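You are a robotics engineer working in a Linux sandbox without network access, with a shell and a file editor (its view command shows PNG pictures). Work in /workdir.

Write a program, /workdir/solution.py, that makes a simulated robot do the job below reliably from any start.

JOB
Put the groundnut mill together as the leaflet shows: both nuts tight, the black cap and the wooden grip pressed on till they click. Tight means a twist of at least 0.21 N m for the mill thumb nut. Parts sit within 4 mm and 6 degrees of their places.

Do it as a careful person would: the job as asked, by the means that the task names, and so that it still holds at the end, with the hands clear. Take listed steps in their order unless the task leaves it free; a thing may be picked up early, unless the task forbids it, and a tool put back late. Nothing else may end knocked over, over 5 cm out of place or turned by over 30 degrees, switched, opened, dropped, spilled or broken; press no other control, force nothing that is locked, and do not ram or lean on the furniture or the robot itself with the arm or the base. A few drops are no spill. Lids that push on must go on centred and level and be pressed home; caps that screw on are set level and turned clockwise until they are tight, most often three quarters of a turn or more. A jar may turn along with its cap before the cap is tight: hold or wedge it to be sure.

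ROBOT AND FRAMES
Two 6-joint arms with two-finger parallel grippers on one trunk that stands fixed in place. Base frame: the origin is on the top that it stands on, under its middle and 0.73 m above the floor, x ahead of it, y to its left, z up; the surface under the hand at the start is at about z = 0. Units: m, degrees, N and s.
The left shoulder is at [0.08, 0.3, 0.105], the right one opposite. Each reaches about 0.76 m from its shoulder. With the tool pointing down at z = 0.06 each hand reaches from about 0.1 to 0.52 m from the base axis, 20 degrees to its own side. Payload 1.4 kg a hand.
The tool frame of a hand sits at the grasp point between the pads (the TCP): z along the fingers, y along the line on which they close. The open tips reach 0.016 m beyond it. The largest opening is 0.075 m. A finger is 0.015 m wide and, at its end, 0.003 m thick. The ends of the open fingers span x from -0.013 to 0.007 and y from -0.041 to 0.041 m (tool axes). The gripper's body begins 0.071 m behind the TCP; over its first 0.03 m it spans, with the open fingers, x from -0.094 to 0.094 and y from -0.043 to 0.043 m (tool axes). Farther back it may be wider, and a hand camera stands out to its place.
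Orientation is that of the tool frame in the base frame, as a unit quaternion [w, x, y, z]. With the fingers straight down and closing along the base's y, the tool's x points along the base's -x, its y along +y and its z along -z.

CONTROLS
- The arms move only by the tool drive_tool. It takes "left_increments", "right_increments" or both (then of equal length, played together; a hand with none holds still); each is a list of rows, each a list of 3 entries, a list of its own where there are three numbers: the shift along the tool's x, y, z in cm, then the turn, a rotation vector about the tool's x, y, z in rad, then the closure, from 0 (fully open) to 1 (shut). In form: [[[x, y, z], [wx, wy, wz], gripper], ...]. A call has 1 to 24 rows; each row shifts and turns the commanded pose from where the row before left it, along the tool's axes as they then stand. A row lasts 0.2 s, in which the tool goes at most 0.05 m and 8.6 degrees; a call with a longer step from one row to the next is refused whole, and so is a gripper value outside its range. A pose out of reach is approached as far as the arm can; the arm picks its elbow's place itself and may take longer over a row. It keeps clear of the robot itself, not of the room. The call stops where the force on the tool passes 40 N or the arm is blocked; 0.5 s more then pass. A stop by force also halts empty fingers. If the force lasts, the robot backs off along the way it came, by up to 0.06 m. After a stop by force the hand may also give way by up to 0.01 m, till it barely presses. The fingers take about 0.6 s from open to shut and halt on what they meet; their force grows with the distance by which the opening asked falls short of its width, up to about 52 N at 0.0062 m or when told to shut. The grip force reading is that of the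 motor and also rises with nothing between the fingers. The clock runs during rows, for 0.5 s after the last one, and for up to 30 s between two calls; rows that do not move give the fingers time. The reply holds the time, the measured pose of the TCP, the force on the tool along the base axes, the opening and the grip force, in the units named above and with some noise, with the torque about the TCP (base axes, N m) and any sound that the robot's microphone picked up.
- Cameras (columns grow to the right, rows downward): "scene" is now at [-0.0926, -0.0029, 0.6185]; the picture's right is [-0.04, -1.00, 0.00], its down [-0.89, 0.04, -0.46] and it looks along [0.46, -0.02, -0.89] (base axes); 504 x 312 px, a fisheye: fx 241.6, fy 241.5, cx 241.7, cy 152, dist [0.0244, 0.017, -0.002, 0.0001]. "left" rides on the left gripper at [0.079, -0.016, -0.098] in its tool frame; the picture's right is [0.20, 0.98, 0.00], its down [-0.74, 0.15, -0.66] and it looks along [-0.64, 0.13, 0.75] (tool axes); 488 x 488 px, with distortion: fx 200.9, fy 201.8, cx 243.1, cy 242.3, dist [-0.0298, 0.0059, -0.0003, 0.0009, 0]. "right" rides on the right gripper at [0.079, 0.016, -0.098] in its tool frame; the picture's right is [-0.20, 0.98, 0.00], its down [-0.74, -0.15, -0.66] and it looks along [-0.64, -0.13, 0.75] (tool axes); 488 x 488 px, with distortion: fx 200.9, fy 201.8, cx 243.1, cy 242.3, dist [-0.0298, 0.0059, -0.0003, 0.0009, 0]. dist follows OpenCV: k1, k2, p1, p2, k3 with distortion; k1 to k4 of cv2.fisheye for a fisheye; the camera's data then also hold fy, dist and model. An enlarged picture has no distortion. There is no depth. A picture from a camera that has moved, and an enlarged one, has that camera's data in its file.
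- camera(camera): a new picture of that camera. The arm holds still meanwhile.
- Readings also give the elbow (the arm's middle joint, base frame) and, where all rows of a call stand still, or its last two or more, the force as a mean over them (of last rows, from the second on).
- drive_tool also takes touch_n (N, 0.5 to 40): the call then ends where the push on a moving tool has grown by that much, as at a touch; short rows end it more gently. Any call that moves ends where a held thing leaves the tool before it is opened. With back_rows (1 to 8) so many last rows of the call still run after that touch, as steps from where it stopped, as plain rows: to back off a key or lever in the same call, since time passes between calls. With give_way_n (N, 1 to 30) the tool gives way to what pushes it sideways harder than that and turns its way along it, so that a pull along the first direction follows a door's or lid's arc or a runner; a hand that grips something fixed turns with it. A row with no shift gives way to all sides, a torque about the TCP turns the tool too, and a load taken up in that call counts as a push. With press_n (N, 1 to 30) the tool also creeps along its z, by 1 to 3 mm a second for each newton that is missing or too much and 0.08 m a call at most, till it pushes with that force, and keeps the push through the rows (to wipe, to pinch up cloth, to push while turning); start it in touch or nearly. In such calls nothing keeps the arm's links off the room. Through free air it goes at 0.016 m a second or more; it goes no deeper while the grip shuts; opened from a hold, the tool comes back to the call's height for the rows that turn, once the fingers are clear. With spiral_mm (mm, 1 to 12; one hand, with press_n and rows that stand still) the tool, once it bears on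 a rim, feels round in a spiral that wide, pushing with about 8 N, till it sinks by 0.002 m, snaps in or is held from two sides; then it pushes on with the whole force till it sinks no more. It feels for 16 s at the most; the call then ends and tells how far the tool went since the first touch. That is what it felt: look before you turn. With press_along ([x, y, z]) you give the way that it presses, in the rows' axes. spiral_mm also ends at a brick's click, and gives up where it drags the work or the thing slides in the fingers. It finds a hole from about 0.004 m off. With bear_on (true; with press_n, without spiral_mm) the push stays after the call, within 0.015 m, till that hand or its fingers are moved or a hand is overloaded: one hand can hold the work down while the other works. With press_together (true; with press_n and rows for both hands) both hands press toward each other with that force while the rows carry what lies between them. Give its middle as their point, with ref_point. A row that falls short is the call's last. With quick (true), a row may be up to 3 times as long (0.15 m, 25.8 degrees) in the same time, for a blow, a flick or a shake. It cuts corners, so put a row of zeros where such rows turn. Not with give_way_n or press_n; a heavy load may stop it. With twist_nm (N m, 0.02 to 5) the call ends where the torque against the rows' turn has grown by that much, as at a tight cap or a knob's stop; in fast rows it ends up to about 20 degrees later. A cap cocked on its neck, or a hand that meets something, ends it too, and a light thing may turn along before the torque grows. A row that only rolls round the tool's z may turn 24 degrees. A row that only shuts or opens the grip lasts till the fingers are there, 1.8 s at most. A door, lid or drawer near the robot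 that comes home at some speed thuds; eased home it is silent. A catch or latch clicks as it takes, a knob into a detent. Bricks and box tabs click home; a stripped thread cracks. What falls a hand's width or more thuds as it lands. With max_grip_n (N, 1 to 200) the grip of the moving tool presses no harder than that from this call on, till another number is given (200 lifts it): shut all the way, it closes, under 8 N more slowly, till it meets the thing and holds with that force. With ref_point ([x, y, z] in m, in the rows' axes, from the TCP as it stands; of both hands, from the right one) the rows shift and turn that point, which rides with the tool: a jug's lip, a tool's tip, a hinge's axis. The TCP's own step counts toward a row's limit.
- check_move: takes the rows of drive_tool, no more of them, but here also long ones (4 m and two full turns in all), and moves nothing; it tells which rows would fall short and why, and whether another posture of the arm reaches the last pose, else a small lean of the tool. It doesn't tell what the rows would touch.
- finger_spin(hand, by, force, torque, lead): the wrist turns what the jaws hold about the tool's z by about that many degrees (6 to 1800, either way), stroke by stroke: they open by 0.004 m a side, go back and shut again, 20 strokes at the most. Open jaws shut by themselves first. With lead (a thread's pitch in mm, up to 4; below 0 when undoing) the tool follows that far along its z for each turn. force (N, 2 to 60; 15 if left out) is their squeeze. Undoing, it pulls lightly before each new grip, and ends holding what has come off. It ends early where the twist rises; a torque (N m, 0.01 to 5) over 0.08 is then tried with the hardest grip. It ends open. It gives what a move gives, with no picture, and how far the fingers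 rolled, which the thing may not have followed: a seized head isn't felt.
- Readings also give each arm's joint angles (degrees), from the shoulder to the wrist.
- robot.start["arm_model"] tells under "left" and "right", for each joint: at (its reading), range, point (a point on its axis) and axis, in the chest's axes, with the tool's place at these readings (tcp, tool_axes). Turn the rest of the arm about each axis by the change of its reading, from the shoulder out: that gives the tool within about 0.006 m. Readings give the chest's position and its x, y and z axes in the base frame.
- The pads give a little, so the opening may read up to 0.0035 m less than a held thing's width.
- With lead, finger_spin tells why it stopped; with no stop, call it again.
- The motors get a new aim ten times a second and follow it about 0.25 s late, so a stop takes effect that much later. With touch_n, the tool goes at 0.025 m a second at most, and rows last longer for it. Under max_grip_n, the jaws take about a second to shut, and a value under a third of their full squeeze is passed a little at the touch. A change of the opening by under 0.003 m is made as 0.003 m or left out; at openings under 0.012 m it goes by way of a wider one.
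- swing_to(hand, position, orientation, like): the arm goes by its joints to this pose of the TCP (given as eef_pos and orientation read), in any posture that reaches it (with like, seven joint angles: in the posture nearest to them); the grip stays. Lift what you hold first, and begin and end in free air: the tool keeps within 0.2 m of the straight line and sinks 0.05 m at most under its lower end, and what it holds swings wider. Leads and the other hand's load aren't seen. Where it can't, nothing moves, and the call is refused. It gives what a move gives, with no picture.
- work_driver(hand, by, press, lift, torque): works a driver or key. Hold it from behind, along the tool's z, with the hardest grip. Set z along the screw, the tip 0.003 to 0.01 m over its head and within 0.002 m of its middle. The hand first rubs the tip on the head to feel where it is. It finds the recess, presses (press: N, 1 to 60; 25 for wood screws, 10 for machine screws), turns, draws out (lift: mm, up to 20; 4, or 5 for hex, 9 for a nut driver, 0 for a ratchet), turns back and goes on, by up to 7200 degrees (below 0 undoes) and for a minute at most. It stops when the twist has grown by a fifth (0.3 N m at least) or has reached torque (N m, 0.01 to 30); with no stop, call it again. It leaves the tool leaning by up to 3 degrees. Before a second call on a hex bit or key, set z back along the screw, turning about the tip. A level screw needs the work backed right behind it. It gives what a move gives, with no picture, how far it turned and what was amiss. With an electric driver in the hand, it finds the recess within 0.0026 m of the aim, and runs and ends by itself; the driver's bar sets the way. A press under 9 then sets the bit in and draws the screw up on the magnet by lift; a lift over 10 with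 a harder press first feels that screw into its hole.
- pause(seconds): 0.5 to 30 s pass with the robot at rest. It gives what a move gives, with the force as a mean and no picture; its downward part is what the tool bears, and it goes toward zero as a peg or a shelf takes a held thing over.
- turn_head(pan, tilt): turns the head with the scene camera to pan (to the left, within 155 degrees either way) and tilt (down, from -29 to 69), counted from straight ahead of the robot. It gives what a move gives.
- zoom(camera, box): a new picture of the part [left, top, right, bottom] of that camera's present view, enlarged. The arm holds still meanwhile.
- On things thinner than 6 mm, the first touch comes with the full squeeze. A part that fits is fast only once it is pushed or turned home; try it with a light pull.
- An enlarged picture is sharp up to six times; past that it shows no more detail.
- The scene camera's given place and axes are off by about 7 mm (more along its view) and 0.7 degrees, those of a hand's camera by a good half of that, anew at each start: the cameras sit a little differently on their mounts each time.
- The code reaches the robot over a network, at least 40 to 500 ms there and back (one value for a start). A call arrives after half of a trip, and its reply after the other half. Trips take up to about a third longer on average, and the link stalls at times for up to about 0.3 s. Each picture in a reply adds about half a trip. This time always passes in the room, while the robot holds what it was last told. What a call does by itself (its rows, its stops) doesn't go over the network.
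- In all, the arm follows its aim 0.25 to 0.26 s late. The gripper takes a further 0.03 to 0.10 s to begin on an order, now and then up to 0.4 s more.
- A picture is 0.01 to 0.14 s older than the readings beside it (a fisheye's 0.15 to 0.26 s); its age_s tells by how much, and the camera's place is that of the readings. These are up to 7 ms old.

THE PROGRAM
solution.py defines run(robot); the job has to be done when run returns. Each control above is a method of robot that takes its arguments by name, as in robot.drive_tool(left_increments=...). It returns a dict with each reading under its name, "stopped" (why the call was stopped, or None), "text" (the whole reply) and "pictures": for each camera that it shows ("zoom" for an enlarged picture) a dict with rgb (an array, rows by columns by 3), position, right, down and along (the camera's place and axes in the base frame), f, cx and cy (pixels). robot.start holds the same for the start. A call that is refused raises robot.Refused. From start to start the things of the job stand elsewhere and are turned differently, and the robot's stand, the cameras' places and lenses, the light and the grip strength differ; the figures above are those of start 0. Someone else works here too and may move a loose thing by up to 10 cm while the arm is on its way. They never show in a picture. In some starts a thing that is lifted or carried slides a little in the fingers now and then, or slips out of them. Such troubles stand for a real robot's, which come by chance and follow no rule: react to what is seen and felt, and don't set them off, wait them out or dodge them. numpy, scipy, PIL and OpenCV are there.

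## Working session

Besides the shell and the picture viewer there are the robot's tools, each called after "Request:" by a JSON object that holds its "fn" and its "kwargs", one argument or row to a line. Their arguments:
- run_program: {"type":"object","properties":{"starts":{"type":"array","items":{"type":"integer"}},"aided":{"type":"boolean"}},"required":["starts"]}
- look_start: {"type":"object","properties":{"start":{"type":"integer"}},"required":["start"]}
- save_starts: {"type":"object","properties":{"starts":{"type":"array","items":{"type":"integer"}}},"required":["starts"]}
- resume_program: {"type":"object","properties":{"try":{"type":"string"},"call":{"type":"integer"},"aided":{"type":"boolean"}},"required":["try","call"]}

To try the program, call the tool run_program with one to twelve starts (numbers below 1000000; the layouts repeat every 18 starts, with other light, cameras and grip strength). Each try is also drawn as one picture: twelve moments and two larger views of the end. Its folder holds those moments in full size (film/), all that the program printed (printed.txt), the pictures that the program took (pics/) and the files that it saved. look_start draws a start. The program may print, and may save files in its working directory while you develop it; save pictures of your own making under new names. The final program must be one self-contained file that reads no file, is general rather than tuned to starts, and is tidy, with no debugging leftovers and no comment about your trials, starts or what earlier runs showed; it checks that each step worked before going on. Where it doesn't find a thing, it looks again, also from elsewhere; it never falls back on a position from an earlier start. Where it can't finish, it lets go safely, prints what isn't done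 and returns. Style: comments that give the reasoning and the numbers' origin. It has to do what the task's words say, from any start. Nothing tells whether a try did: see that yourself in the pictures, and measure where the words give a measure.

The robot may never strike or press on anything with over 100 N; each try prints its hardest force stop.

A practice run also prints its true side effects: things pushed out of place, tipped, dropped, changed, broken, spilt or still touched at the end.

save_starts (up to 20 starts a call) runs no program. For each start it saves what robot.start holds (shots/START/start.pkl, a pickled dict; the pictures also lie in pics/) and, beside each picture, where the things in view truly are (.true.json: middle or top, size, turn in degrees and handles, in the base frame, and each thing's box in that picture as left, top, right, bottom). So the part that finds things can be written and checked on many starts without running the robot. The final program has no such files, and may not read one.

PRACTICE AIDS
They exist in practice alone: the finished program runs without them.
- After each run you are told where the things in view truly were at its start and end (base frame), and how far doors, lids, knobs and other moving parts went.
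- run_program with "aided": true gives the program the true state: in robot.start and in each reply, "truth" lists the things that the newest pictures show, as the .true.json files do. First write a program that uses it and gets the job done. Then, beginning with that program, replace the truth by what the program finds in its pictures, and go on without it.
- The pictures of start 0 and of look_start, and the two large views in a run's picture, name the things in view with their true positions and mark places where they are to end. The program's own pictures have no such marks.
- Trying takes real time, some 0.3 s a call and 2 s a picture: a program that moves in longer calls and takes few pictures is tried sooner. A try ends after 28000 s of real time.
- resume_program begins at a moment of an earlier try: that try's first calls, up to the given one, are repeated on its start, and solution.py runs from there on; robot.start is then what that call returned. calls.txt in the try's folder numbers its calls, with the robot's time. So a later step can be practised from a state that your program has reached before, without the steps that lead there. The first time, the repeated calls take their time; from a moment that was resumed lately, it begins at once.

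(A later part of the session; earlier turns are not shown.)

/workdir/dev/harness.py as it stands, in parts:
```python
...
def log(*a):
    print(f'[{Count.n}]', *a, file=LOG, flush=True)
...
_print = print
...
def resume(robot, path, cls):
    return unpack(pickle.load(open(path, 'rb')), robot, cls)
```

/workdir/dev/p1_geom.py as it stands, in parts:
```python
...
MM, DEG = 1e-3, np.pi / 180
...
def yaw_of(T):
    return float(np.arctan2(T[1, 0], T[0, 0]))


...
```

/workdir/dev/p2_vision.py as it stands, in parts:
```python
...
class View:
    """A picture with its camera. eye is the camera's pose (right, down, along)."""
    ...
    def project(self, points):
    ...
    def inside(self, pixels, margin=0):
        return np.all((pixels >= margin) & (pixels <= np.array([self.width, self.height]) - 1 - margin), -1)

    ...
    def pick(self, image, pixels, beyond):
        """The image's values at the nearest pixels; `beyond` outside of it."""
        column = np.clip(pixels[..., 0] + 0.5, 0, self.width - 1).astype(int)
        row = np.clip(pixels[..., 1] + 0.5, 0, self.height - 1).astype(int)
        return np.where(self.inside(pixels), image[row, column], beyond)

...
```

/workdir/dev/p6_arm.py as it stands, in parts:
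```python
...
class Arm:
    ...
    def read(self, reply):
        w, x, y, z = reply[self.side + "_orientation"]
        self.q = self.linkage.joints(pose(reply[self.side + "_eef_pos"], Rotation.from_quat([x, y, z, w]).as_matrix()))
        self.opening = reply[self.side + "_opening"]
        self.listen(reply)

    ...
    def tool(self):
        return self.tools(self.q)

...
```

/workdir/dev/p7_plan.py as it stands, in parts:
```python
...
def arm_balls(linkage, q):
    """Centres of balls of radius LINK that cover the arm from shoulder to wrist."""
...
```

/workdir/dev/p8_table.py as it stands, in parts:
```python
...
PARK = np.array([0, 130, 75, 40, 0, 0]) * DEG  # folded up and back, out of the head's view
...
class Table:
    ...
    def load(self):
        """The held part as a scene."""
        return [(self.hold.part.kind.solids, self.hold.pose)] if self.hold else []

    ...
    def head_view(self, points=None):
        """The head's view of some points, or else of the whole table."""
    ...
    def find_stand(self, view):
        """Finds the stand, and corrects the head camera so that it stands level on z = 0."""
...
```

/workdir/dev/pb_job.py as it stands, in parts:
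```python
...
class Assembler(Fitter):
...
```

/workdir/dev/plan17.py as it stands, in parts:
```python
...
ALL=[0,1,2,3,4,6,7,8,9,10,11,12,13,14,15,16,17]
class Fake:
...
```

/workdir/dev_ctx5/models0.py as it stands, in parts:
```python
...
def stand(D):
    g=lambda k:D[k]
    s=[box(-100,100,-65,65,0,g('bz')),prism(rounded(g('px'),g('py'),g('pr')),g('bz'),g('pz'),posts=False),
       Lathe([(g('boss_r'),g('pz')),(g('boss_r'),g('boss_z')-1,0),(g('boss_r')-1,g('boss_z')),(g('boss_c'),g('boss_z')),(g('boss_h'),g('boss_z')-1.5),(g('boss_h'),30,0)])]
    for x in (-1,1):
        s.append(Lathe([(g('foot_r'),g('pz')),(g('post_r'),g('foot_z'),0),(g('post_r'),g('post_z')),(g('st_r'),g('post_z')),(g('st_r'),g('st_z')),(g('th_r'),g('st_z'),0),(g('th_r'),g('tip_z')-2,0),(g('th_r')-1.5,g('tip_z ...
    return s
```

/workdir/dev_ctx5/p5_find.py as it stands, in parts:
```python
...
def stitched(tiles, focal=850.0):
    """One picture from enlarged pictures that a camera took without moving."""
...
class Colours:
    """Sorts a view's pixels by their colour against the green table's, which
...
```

```bash
cd /workdir/dev; cat off.py; cat plan17.py | head -70; ls ../runs | tail -50 | tr '\n' ' '; ls ../runs/036_start10 | grep -v '^f0' | tr '\n' ' '; ls ../shots | tr '\n' ' '
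```

```text
import pickle,sys,os
os.environ['OMP_NUM_THREADS']='1'
os.chdir('/tmp')
src=open('/workdir/solution.py').read()
exec(src[:src.index('def run(robot)')])
sys.path.insert(0,'/workdir/dev'); from mont import mont
def log(*a): pass
fit=_fit; locate=_locate
# offline: survey + plan every layout with teleporting arms
exec(open('/workdir/dev/off.py').read())
import glob, time, multiprocessing as mp
cv2.setNumThreads(1)
ALL=[0,1,2,3,4,6,7,8,9,10,11,12,13,14,15,16,17]
class Fake:
    def __init__(s,n): s.start=pickle.load(open(f'/workdir/shots/{n}/start.pkl','rb'))
def make(n):
    L=pickle.load(open(glob.glob(f'/workdir/runs/00[89]_start{n}/log.pkl')[0],'rb'))
    J=Assembler(Fake(n))
    J.head=View(L['wide']); J.head_view=lambda p=None: View(stitched(L['tiles']),J.head.eye)
    for a in J.arms: a.q=PARK.copy()
    J.survey(); return J
f = lambda T: 'h%.0f t%.0f' % (np.arctan2(-T[0, 1], T[1, 1]) / DEG, np.arccos(-T[2, 2]) / DEG)
def go(J,arm,goal,gap):
    if is_tucked(arm): arm.q=PARK.copy()
    goal=arm.joints(goal) if np.ndim(goal)==2 else goal
    nodes=J.space(arm).route(arm,goal,gap,J.load_points(arm)); arm.q=goal; return len(nodes)
def do(J,part,m,out):
    t=time.time(); arm=m.arm; other=J.arms[arm is J.arms[0]]; legs=[]
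    try:
        if not is_parked(other): legs.append(go(J,other,PARK,WIDEST))
        if at_foot(other,part): other.q=tucking(other)[-1]; legs.append(' TUCK')
        part.T=m.source; way=approach(part.name,m.grasp,part.T)
        legs.append(go(J,arm,shifted(part.T@m.grasp.start,1.3*way),m.grasp.gap))
        J.hold=Hold(arm,part,m.grasp,inverse(m.grasp.tool)); arm.q=arm.joints(shifted(part.T@m.grasp.start,0.058*UP))
        if m.seat:
            legs.append(go(J,arm,J.hold.tool_for(m.at(m.seat.top+15*MM,m.twist)),m.grasp.width))
        else:
            legs.append(go(J,arm,J.hold.tool_for(shifted(m.target,0.035*UP)),m.grasp.width))
    except Trouble as e: legs.append('!! '+str(e))
    if m.seat:
        part.T=m.at(m.seat.height); J.loose.remove(part); J.fitted.append(part); arm.q=arm.joints(m.at(m.seat.top+12*MM,m.twist)@m.grasp.tool)
    else:
        part.T=m.target; part.reach=1.0; arm.q=arm.joints(shifted(m.target@m.grasp.tool,approach(part.name,m.grasp,m.target)))
    J.hold=None
    if m.merit<0.35 or not m.seat or part.name in('grip','crank') or any(isinstance(l,str) for l in legs): out.append(f"{part.name[:7]}:{arm.side[0]}{'' if m.seat else '>'}{' '+f(m.target@m.grasp.tool) if m.seat and part.name in('grip',) else ''}{' skew%.0f'%(length(turn_of(inverse(m.grasp.start)@m.grasp.tool))/DEG) if np.abs(m.grasp.start-m.grasp.tool).max()>1e-6 else ''} {m.merit:.2f}"+''.join(l for l in legs if isinstance(l,str))+(' (%.0fs)'%(time.time()-t) if time.time()-t>5 else ''))
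def job(n):
    out=[]; t0=time.process_time()
    try:
        J=make(n); out.append('missing %s'%[k for k in KINDS if k!='plate' and J.missing(k)>0])
        for step in range(13):
            if step==2 and J.missing('grip'): J.loose.append(Part('grip',pickle.load(open('/workdir/runs/029_start0/state_12.pkl','rb'))['loose'][-1][1])); print(J.loose[-1].middle)
            for part,m in iter(J.early_move,None): out.append('EARLY'); do(J,part,m,out)
            while len(J.fitted)==step:
                part=J.named(SEATS[step].name)[0]; do(J,part,J.choose_move(part,step),out)
            if step==CAP:
                while abs(J.astray)>2.5*DEG:
                    a,tools=J.best_fork(32,8); out+=['fork %s %.0f'%(a.side[0],J.astray/DEG)]*(abs(J.astray)>0.15)
                    hub=J.fitted[CRANK].T[:3,3]; J.fitted[CRANK].T=turned_about(J.fitted[CRANK].T,swing(*((T[:3,3]-hub)*[1,1,0] for T in tools[[0,-1]])),hub)
            if step==9: J.fitted[1].T=upright(J.fitted[1].T[:3,3],np.random.default_rng(n).uniform(0,1.05))
            if SEATS[step].name=='nut':
                a,tools=J.widest_swivel(J.fitted[step]); out+=[f'swivel {a.side[0]} {len(tools)*7}']*(len(tools)<10)
        J.fitted[CRANK].T=J.stand@DROOPING; a,c=J.best_clamp()
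        J.fitted[CRANK].T=turned_about(J.fitted[CRANK].T,0.1*UP,J.stand[:3,3]); b,tools=J.best_fork(57,28.4)
        o=J.arms[a is J.arms[0]]
        go(J,o,PARK,WIDEST); go(J,a,J.stand @ DROOPING @ c @ pose((0, 0, -0.06)),WIDEST)
    except Exception as e: out.append('FAIL '+str(e))
    _print(n,'cpu %.0f'%(time.process_time()-t0),' | '.join(out),flush=True)
if __name__=='__main__':
    mp.Pool(2).map(job,[int(a) for a in sys.argv[1:]] or ALL,1)
009_start10 009_start11 009_start12 009_start13 009_start14 009_start15 009_start16 009_start17 010_start0 011_start0 012_start0 013_start0 014_start0 015_start0 016_start0 017_start0 018_start0 019_start0 020_start0 021_start0 022_start0 023_start0 024_start0 025_start0 026_start0 026_start1 027_start0 028_start0 029_start0 030_start0 031_start0 032_start0 033_start10 033_start14 033_start15 033_start16 033_start2 033_start3 033_start4 033_start8 034_start14 035_start14 036_start10 036_start14 036_start15 036_start16 036_start2 036_start3 036_start4 036_start8 calls.txt f1001_get_bearings_stand.jpg f1001_see_hold_crank.jpg f1001_see_lean_peg.jpg f1006_get_bearings_stand.jpg f1006_see_hold_crank.jpg f1006_see_lean_peg.jpg f1008_get_bearings_stand.jpg f1008_see_hold_crank.jpg f1008_see_lean_peg.jpg f1010_get_bearings_stand.jpg f1010_see_hold_crank.jpg f1010_see_lean_peg.jpg f1015_get_bearings_stand.jpg f1015_see_hold_crank.jpg f1015_see_lean_peg.jpg f1017_get_bearings_stand.jpg f1017_see_hold_crank.jpg f1017_see_lean_peg.jpg f1019_get_bearings_stand.jpg f1019_see_hold_crank.jpg f1019_see_lean_peg.jpg f1023_get_bearings_stand.jpg f1023_see_hold_crank.jpg f1023_see_lean_peg.jpg f1025_get_bearings_stand.jpg f1025_see_hold_crank.jpg f1025_see_lean_peg.jpg f1029_see_hold_crank.jpg f1035_sight_crank.jpg f1037_sight_crank.jpg f1039_sight_crank.jpg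 f1052_sight_crank.jpg f1054_sight_crank.jpg f1056_sight_crank.jpg f1069_sight_crank.jpg f1071_sight_crank.jpg f1073_sight_crank.jpg f1078_see_hold_crank.jpg f1081_get_bearings_stand.jpg f1081_see_hold_crank.jpg f1086_get_bearings_stand.jpg f1086_see_hold_crank.jpg f1086_see_lean_peg.jpg f1089_get_bearings_stand.jpg f1089_see_hold_crank.jpg f1089_see_lean_peg.jpg f1091_get_bearings_stand.jpg f1091_see_hold_crank.jpg f1091_see_lean_peg.jpg f1093_get_bearings_stand.jpg f1093_see_hold_crank.jpg f1096_get_bearings_stand.jpg f1096_see_hold_crank.jpg f1098_get_bearings_stand.jpg f1098_see_hold_crank.jpg f1101_get_bearings_stand.jpg f1101_see_hold_crank.jpg f1103_get_bearings_stand.jpg f1103_see_hold_crank.jpg f1106_get_bearings_stand.jpg f1106_see_hold_crank.jpg f1108_get_bearings_stand.jpg f1108_see_hold_crank.jpg f1111_get_bearings_stand.jpg f1111_see_hold_crank.jpg f1113_get_bearings_stand.jpg f1113_see_hold_crank.jpg f1116_get_bearings_stand.jpg f1116_see_hold_crank.jpg f1118_get_bearings_stand.jpg f1118_see_hold_crank.jpg f1122_get_bearings_stand.jpg f1122_see_hold_crank.jpg f1126_get_bearings_stand.jpg f1126_see_hold_crank.jpg f1126_see_lean_peg.jpg f1130_get_bearings_stand.jpg f1130_see_hold_crank.jpg f1130_see_lean_peg.jpg f1132_get_bearings_stand.jpg f1132_see_hold_crank.jpg f1132_see_lean_peg.jpg f1134_get_bearings_stand.jpg f1134_see_hold_crank.jpg f1134_see_lean_peg.jpg f1136_get_bearings_stand.jpg f1136_see_hold_crank.jpg f1139_get_bearings_stand.jpg f1139_see_hold_crank.jpg f1141_get_bearings_stand.jpg f1141_see_hold_crank.jpg f1144_get_bearings_stand.jpg f1144_see_hold_crank.jpg f1146_get_bearings_stand.jpg f1146_see_hold_crank.jpg f1149_get_bearings_stand.jpg f1149_see_hold_crank.jpg f1151_get_bearings_stand.jpg f1151_see_hold_crank.jpg f1154_get_bearings_stand.jpg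 f1154_see_hold_crank.jpg f1156_get_bearings_stand.jpg f1156_see_hold_crank.jpg f1159_get_bearings_stand.jpg f1159_see_hold_crank.jpg f1161_get_bearings_stand.jpg f1161_see_hold_crank.jpg f1164_get_bearings_stand.jpg f1164_see_hold_crank.jpg f1166_get_bearings_stand.jpg f1166_see_hold_crank.jpg film film.png head0014.pkl head0059.pkl head0062.pkl head0065.pkl head0068.pkl head0197.pkl head0262.pkl head1049.pkl head1066.pkl log.txt pics printed.txt solution.py state_1.pkl state_10.pkl state_2.pkl state_3.pkl state_4.pkl state_5.pkl state_6.pkl state_7.pkl state_8.pkl state_9.pkl views.pkl 0 1 10 11 12 13 14 15 16 17 2 3 4 6 7 8 9 
```

```bash
cd /workdir/dev; cat > t60.py <<'E'
exec(open('/workdir/dev/plan17.py').read().split("f = lambda")[0])
def one(n):
    L=pickle.load(open(glob.glob(f'/workdir/runs/00[89]_start{n}/log.pkl')[0],'rb'))
    J=Assembler(Fake(n)); J.head=View(L['wide']); J.head_view=lambda p=None: View(stitched(L['tiles']),J.head.eye)
    for a in J.arms: a.q=PARK.copy()
    v=J.head_view(); J.find_stand(v); c=Colours(v)
    xs=np.arange(0.16,0.72,0.02); ys=np.arange(0.2,0.9,0.003)
    P=np.stack(np.broadcast_arrays(xs[:,None],ys[None],0*xs[:,None]),-1)
    on=v.pick(c.table&~c.blank,v.project(P),False); ins=v.inside(v.project(P))&~v.pick(c.blank,v.project(P),True)
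    e=[ys[np.flatnonzero(np.convolve(r,np.ones(5),'same')>=5).max()]+0.006 if r.sum()>8 else np.nan for r in on]
    lim=[ys[np.flatnonzero(r).max()] for r in ins]
    _print(n,'stand',np.round(J.stand[:2,3]*1000),'yaw %.1f'%(yaw_of(J.stand)/DEG),' '.join('%3.0f%s'%(a*1000,'*' if b-a<0.01 else '') for a,b in zip(e[::2],lim[::2])),flush=True)
mp.Pool(2).map(one,ALL,1)
E
python t60.py
```

```text
0 stand [355.  21.] yaw 90.5 356 359 227 359 359 359 233 242 359 359 362 362 nan nan
1 stand [362.  21.] yaw 90.3 356 239 302 266 359 359 359 359 359 359 359 359 362 359
3 stand [415. 113.] yaw 89.8 449 449 449 449 374 335 452 449 452 452 452 452 452 449
2 stand [400.  63.] yaw 90.1 401 401 401 401 401 401 401 401 401 401 266 401 401 401
4 stand [362.  15.] yaw 89.5 314 353 353 353 353 353 353 353 353 353 353 353 350 nan
6 stand [410.  70.] yaw 90.2 407 407 407 407 407 410 407 278 287 410 410 410 410 410
7 stand [389.  58.] yaw 90.0 395 398 398 395 398 395 398 395 266 275 395 395 395 395
8 stand [413.  74.] yaw 90.3 323 410 410 410 410 413 413 413 413 413 413 413 413 413
9 stand [359.  29.] yaw 90.4 365 365 365 nan 368 368 368 302 248 368 368 368 368 371
10 stand [405. 270.] yaw 90.1 605 605 605 608 608 608 608 608 482 506 608 608 608 608
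11 stand [410.  20.] yaw 89.2 326 359 359 359 359 359 359 356 356 356 356 356 356 353
12 stand [400.  77.] yaw 90.7 413 413 413 413 413 413 416 416 284 293 416 416 416 419
13 stand [410. 106.] yaw 89.8 446 443 443 443 887 443 443 443 443 443 443 443 443 443
14 stand [401. 275.] yaw 89.7 614 611 611 614 614 611 470 494 611 614 611 611 611 611
15 stand [403.  73.] yaw 89.8 410 410 410 410 410 410 410 410 410 410 410 410 410 410
16 stand [414. 263.] yaw 90.5 596 596 599 596 599 599 599 599 602 602 602 602 602 602
17 stand [402.  46.] yaw 88.6 377 389 389 389 386 386 383 383 383 383 380 380 377 377
```

```bash
cd /workdir/dev; cat > t61.py <<'E'
exec(open('/workdir/dev/plan17.py').read().split("f = lambda")[0])
ims=[]
for n in (0,3,10,14):
    L=pickle.load(open(glob.glob(f'/workdir/runs/00[89]_start{n}/log.pkl')[0],'rb'))
    J=Assembler(Fake(n)); J.head=View(L['wide']); J.head_view=lambda p=None: View(stitched(L['tiles']),J.head.eye)
    for a in J.arms: a.q=PARK.copy()
    v=J.head_view(); J.find_stand(v)
    e=J.stand[1,3]+0.337
    im=cv2.resize(J.head.rgb,None,fx=3,fy=3,interpolation=cv2.INTER_CUBIC)
    for z,col in ((0.3,(0,255,0)),):
        for u in J.head.project([(x,e+0.035,z) for x in np.arange(-0.1,0.8,0.05)]): cv2.circle(im,tuple(int(c) for c in (u+0.5)*3),2,col,-1)
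    ims.append(im[:,:600])
cv2.imwrite('/tmp/m.png',np.hstack(ims)[...,::-1])
E
python t61.py; grep -n "rail\|leant" ../runs/036_start10/printed.txt | head; W=250 ./lg 036_start10 0 99999 zzzz | grep -n "stop\|TROUBLE" | head -20
```

```text
448:[184] TROUBLE the left arm was stopped on its way: stopped in row 24 (left hand): the arm was blocked (forearm on something outside) 
461:[188] TROUBLE the hopper is not where it was 
609:[253] TROUBLE the bridge is not where it was 
1826:[700] TROUBLE the crank does not go on 
2121:[779] TROUBLE the crank does not go on 
2412:[858] TROUBLE the crank does not go on 
2644:[912] TROUBLE the crank does not go on 
2860:[976] TROUBLE the crank does not go on 
3028:[1026] TROUBLE the crank does not go on 
3071:[1039] TROUBLE the crank is not where it was 
3108:[1056] TROUBLE the crank is not where it was 
3289:[1119] TROUBLE a move would leave the arm's reach 
3438:[1167] TROUBLE the crank does not go over the hexagon 
```

View /tmp/m.png

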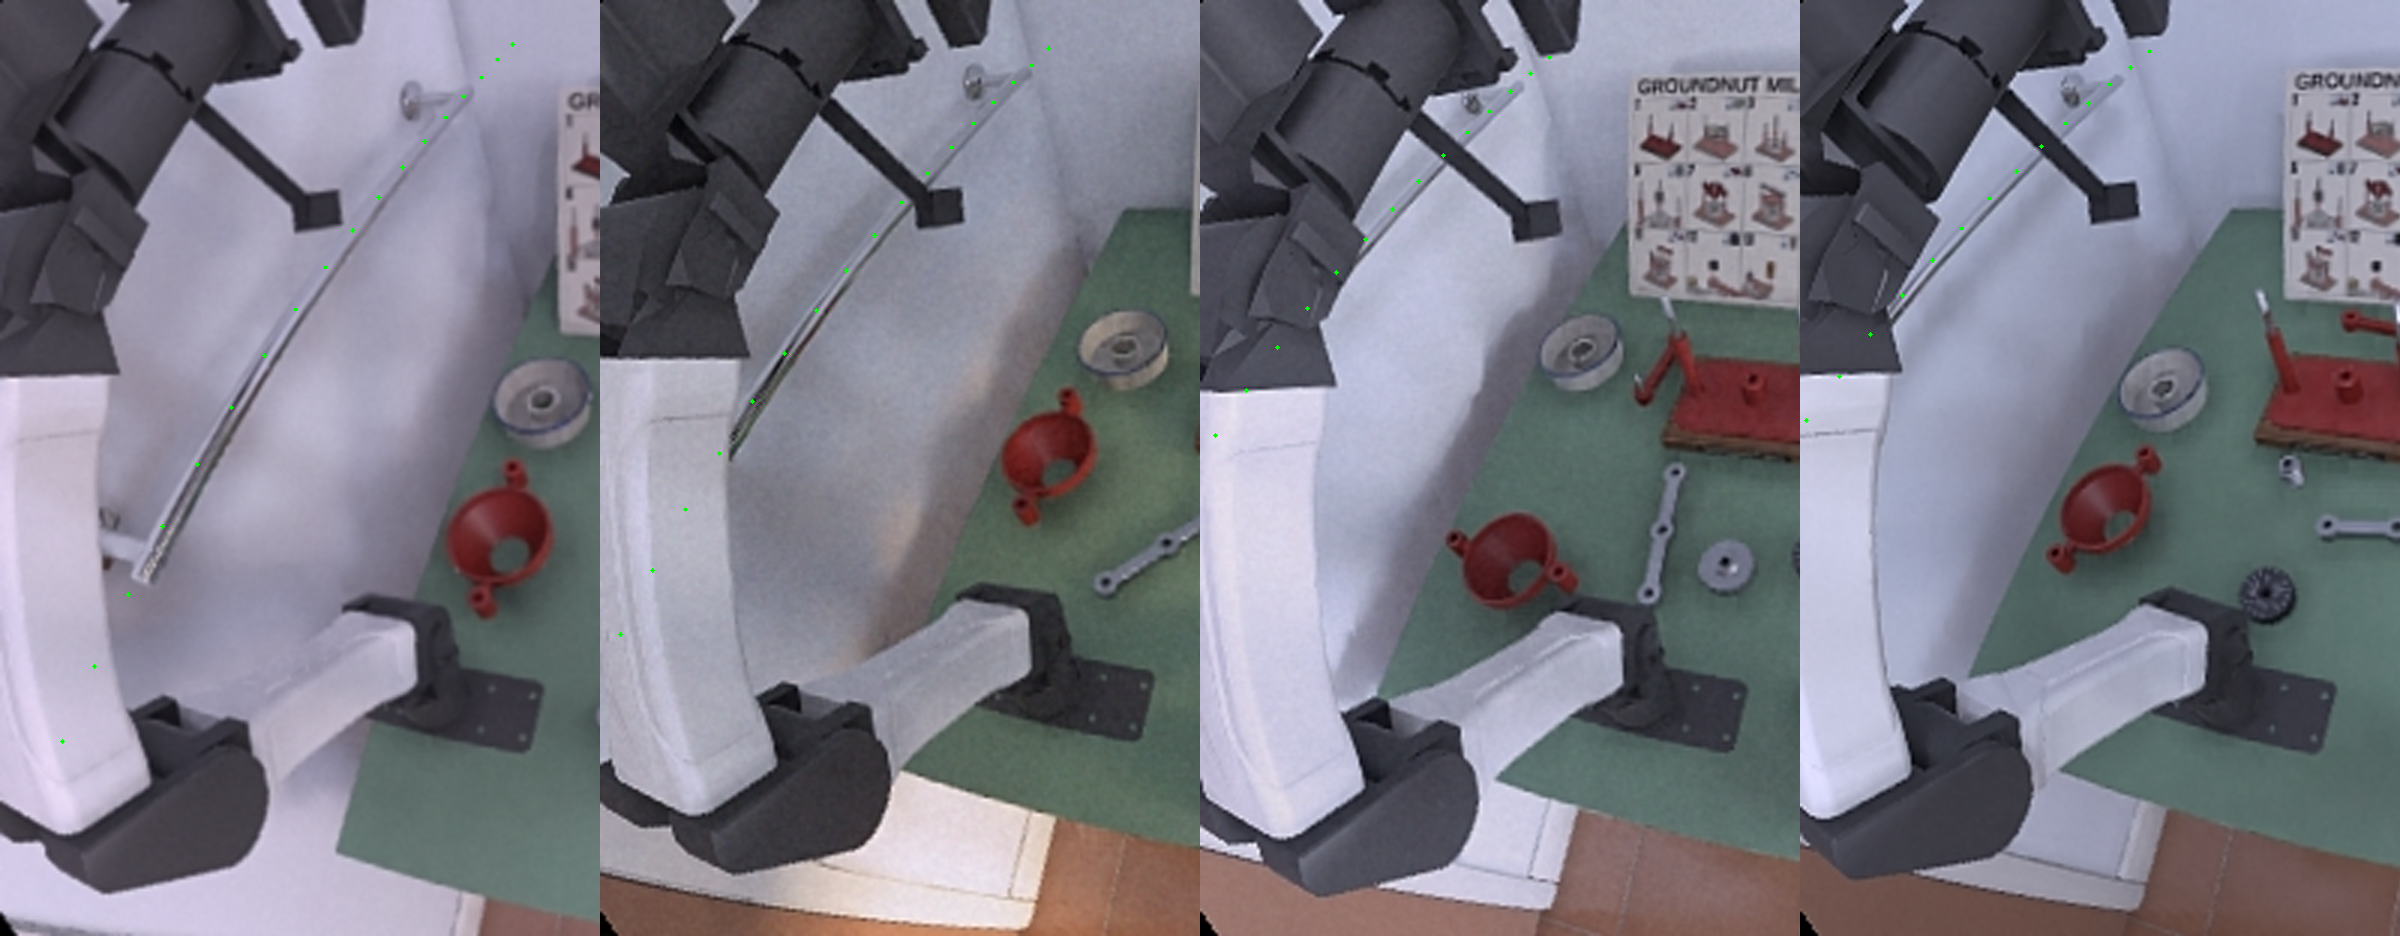

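```bash
cd /workdir/dev; W=260 ./lg 036_start10 178 190 zzzz; cat > t62.py <<'E'
exec(open('/workdir/dev/off.py').read())
class Fake:
    start=None
J=resume(Fake,'/workdir/runs/036_start10/state_5.pkl',Assembler)
a=J.arms[0]; _print(J.left_edge,J.stand[:3,3],a.offsets/DEG,a.drift)
q=np.array([89,98,104,77,-30,47])*DEG
_print(np.round(arm_balls(a.linkage,q)*1000)); _print(a.linkage.links)
_print(np.round(a.linkage.tool(q)*1000))
E
python t62.py
```

```text
[178] drive l 17 {'touch_n': 12} [405.2 270.2 156.5] F [ 5 -1 2] M [0.02 0.08 0.05] o 22.2 g 55 
[178] sag [-0.2 -0.18 -0.16 -0.98 -0.21 0.37] q [ -8.19 88.74 83.99 68.86 12.81 -23.88]
[179] get_bearings stand sup 0.70 d [ 0.47 -0.46 0.82] r [-0.01 -0.07 -0.06]
[179] learn left [ 0.07 -0.12 -0.29 1.32 0.27 -1.16] [ 2.96 -1.22 1.18] [ 0.14 0.03 -0.12]
[179] see_hold worm sup 0.56 d [0.42 0.2 0.6 ] r [-0.09 -0.03 0.05]
[179] OBS worm [ -1.9 0.06 132.03] lean [ 0.03 -0.38] yaw 19.8 TRUE [404, 270, 149] yaw 133 tilt 0
[179] LOWERED True 0.0
[180] drive l 1 [405.2 270.3 156.2] F [ 0 0 -1] M [0.03 0. 0.03] o 42.4 g 0 
[180] sag [-0.22 -0.19 -0.23 -0.92 -0.23 0.46] q [ -8.17 88.75 84.06 68.81 12.83 -23.98]
[181] drive l 11 [404.8 269.5 253.4] F [-5 2 -7] M [ 0. -0.11 0.08] o 42.4 g 0 
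[181] sag [-0.1 -0.69 -0.81 0.82 -0.13 0.24] q [ -8.29 82.54 54.19 92.31 12.73 -23.75]
[182] drive l 9 [339.3 276.5 261.3] F [ 3 -2 4] M [0.04 0.07 0.08] o 42.4 g 0 
[182] sag [-0.27 0.07 0.18 -0.94 -0. 0.33] q [ -4.63 101.93 72.75 86.03 -0.74 1.49]
[182] travel left q [ -5. 102. 73. 86. -1. 1.] t 1.5
[183] get_bearings stand sup 0.68 d [ 0.66 -0.61 -0.47] r [-0.33 0.12 0.29]
[183] learn left [ 0.05 -0.13 -0.31 1.34 0.24 -1.14] [ 2.32 -0.45 1.59] [-0.03 -0.06 0.26]
[183] RISE worm -0.7 sup 0.76 TRUE [404, 270, 115] yaw 133 tilt 0
[183] #### saved 5 cpu 95
[183] === TAKE hopper left merit 0.90 at [157.13 474.97 26. ] head 37 tilt 32 -> head 42 tilt 32 pt [36.04 32.45 40. ] twist 0 skew 0 SEAT
[184] drive l 24 [119.7 530.5 102. ] F [-1 1 0] M [ 0.05 -0.09 -0.08] o 33.3 g 0 24 (left hand): the arm was blocked (forearm on something outside) the left forearm leant on something, up to 13 N 
[184] sag [0. 0. 0. 0. 0. 0.] q [ 88.84 97.73 104.26 77.1 -29.91 47.49]
[184] TROUBLE the left arm was stopped on its way: stopped in row 24 (left hand): the arm was blocked (forearm on something outside) 
[185] drive l 1 [119.7 530.3 102. ] F [0 2 1] M [ 0.03 -0.05 -0.05] o 45.2 g 0 
[185] sag [ 0.09 -0.02 0.01 -0.02 -0.15 0.16] q [ 88.75 97.75 104.25 77.12 -29.76 47.33]
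[185] === TAKE hopper left merit 0.84 at [157.13 474.97 26. ] head 109 tilt 38 -> head -66 tilt 38 pt [-19.73 44.31 40. ] twist 0 skew 0 SEAT
[186] drive l 24 [229.6 439.6 140.1] F [-1 -2 -1] M [ 0.01 -0.05 -0.03] o 33.3 g 0 
[187] drive l 11 [220.1 496.7 96. ] F [-2 -2 0] M [-0.07 -0.07 -0.04] o 33.3 g 0 
[187] sag [-0.18 0.55 0.22 0.09 0.61 -0.09] q [ 35.63 87.28 97.19 85.43 36.79 -70.04]
[187] travel left q [ 36. 87. 97. 85. 37. -70.] t 5.0
[188] sight hopper sup 0.14 d [-24.43 -2.5 10.34] r [-0.14 2.92 -0.57]
[188] sight hopper sup 0.13 d [-20.43 -2.58 12.37] r [-0.29 2.95 0.6 ]
[188] sight hopper sup 0.13 d [-33.96 7.25 3.55] r [-0.76 3.61 -1.41]
[188] sight hopper sup 0.14 d [-30.12 5.5 7.09] r [-0.84 4.01 0.54]
[188] sight hopper sup 0.13 d [-26.25 0.34 9.36] r [-0.79 3.34 0.53]
[188] TROUBLE the hopper is not where it was 
[189] drive l 1 [219.8 496.6 95.3] F [-6 -2 -2] M [-0.04 -0.03 -0.03] o 45.2 g 0 
[189] sag [-0.12 0.81 0.25 -0.06 0.47 0.1 ] q [ 35.57 87.02 97.16 85.59 36.92 -70.23]
[190] drive l 24 [360.8 351.4 426.9] F [ 0 1 -4] M [-0.06 0.13 0.06] o 75.0 g 0 
0.610000000000001 [0.41 0.27 0.  ] [ 0.05 -0.13 -0.31  1.34  0.24 -1.14] [ 0. -0.  0.]
[[ 60. 313. 157.]
 [ 60. 305. 210.]
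 [ 60. 298. 262.]
 [ 60. 291. 314.]
 [ 60. 283. 367.]
 [ 61. 334. 361.]
 [ 62. 384. 356.]
 [ 62. 434. 351.]
 [ 63. 484. 346.]
 [ 64. 534. 340.]
 [ 64. 543. 267.]
 [ 65. 588. 272.]]
(0.2641014009807597, 0.2522468235677111, 0.07396244844375968)
[[-644. -577.  502.  120.]
 [-621.  778.   97.  532.]
 [-446. -249. -860.  104.]
 [   0.    0.    0. 1000.]]
```

```bash
cd /workdir/dev; mkdir -p bak/v036; cp p[1-9ab]_*.py harness.py bak/v036/; cat ../runs/0[23]*/log.txt 2>/dev/null | grep -o "heard:.*" | cut -c1-50 | sort | uniq -c | sort -rn | head -20; ./slips 02 03
```

```text
     14 heard: snap
      1 heard: thud
      1 heard: snap, pop
      1 heard: pop
s/026_start1 [128] upper burr at [101, 103, 83] -> []
/036_start14 [139] upper burr at [335, -28, 66] -> ['[338, -31, 11], 0']
/036_start14 [330] bridge at [175, -17, 66] -> ['[183, -27, 7], 0']
s/036_start3 [490] crank at [512, 42, 72] -> ['[509, 37, 21], 0']
s/036_start4 [175] worm at [213, -108, 91] -> ['[229, -91, 17], 0']
s/036_start4 [241] hopper at [408, 203, 253] -> ['[477, 279, 36], 52']
```

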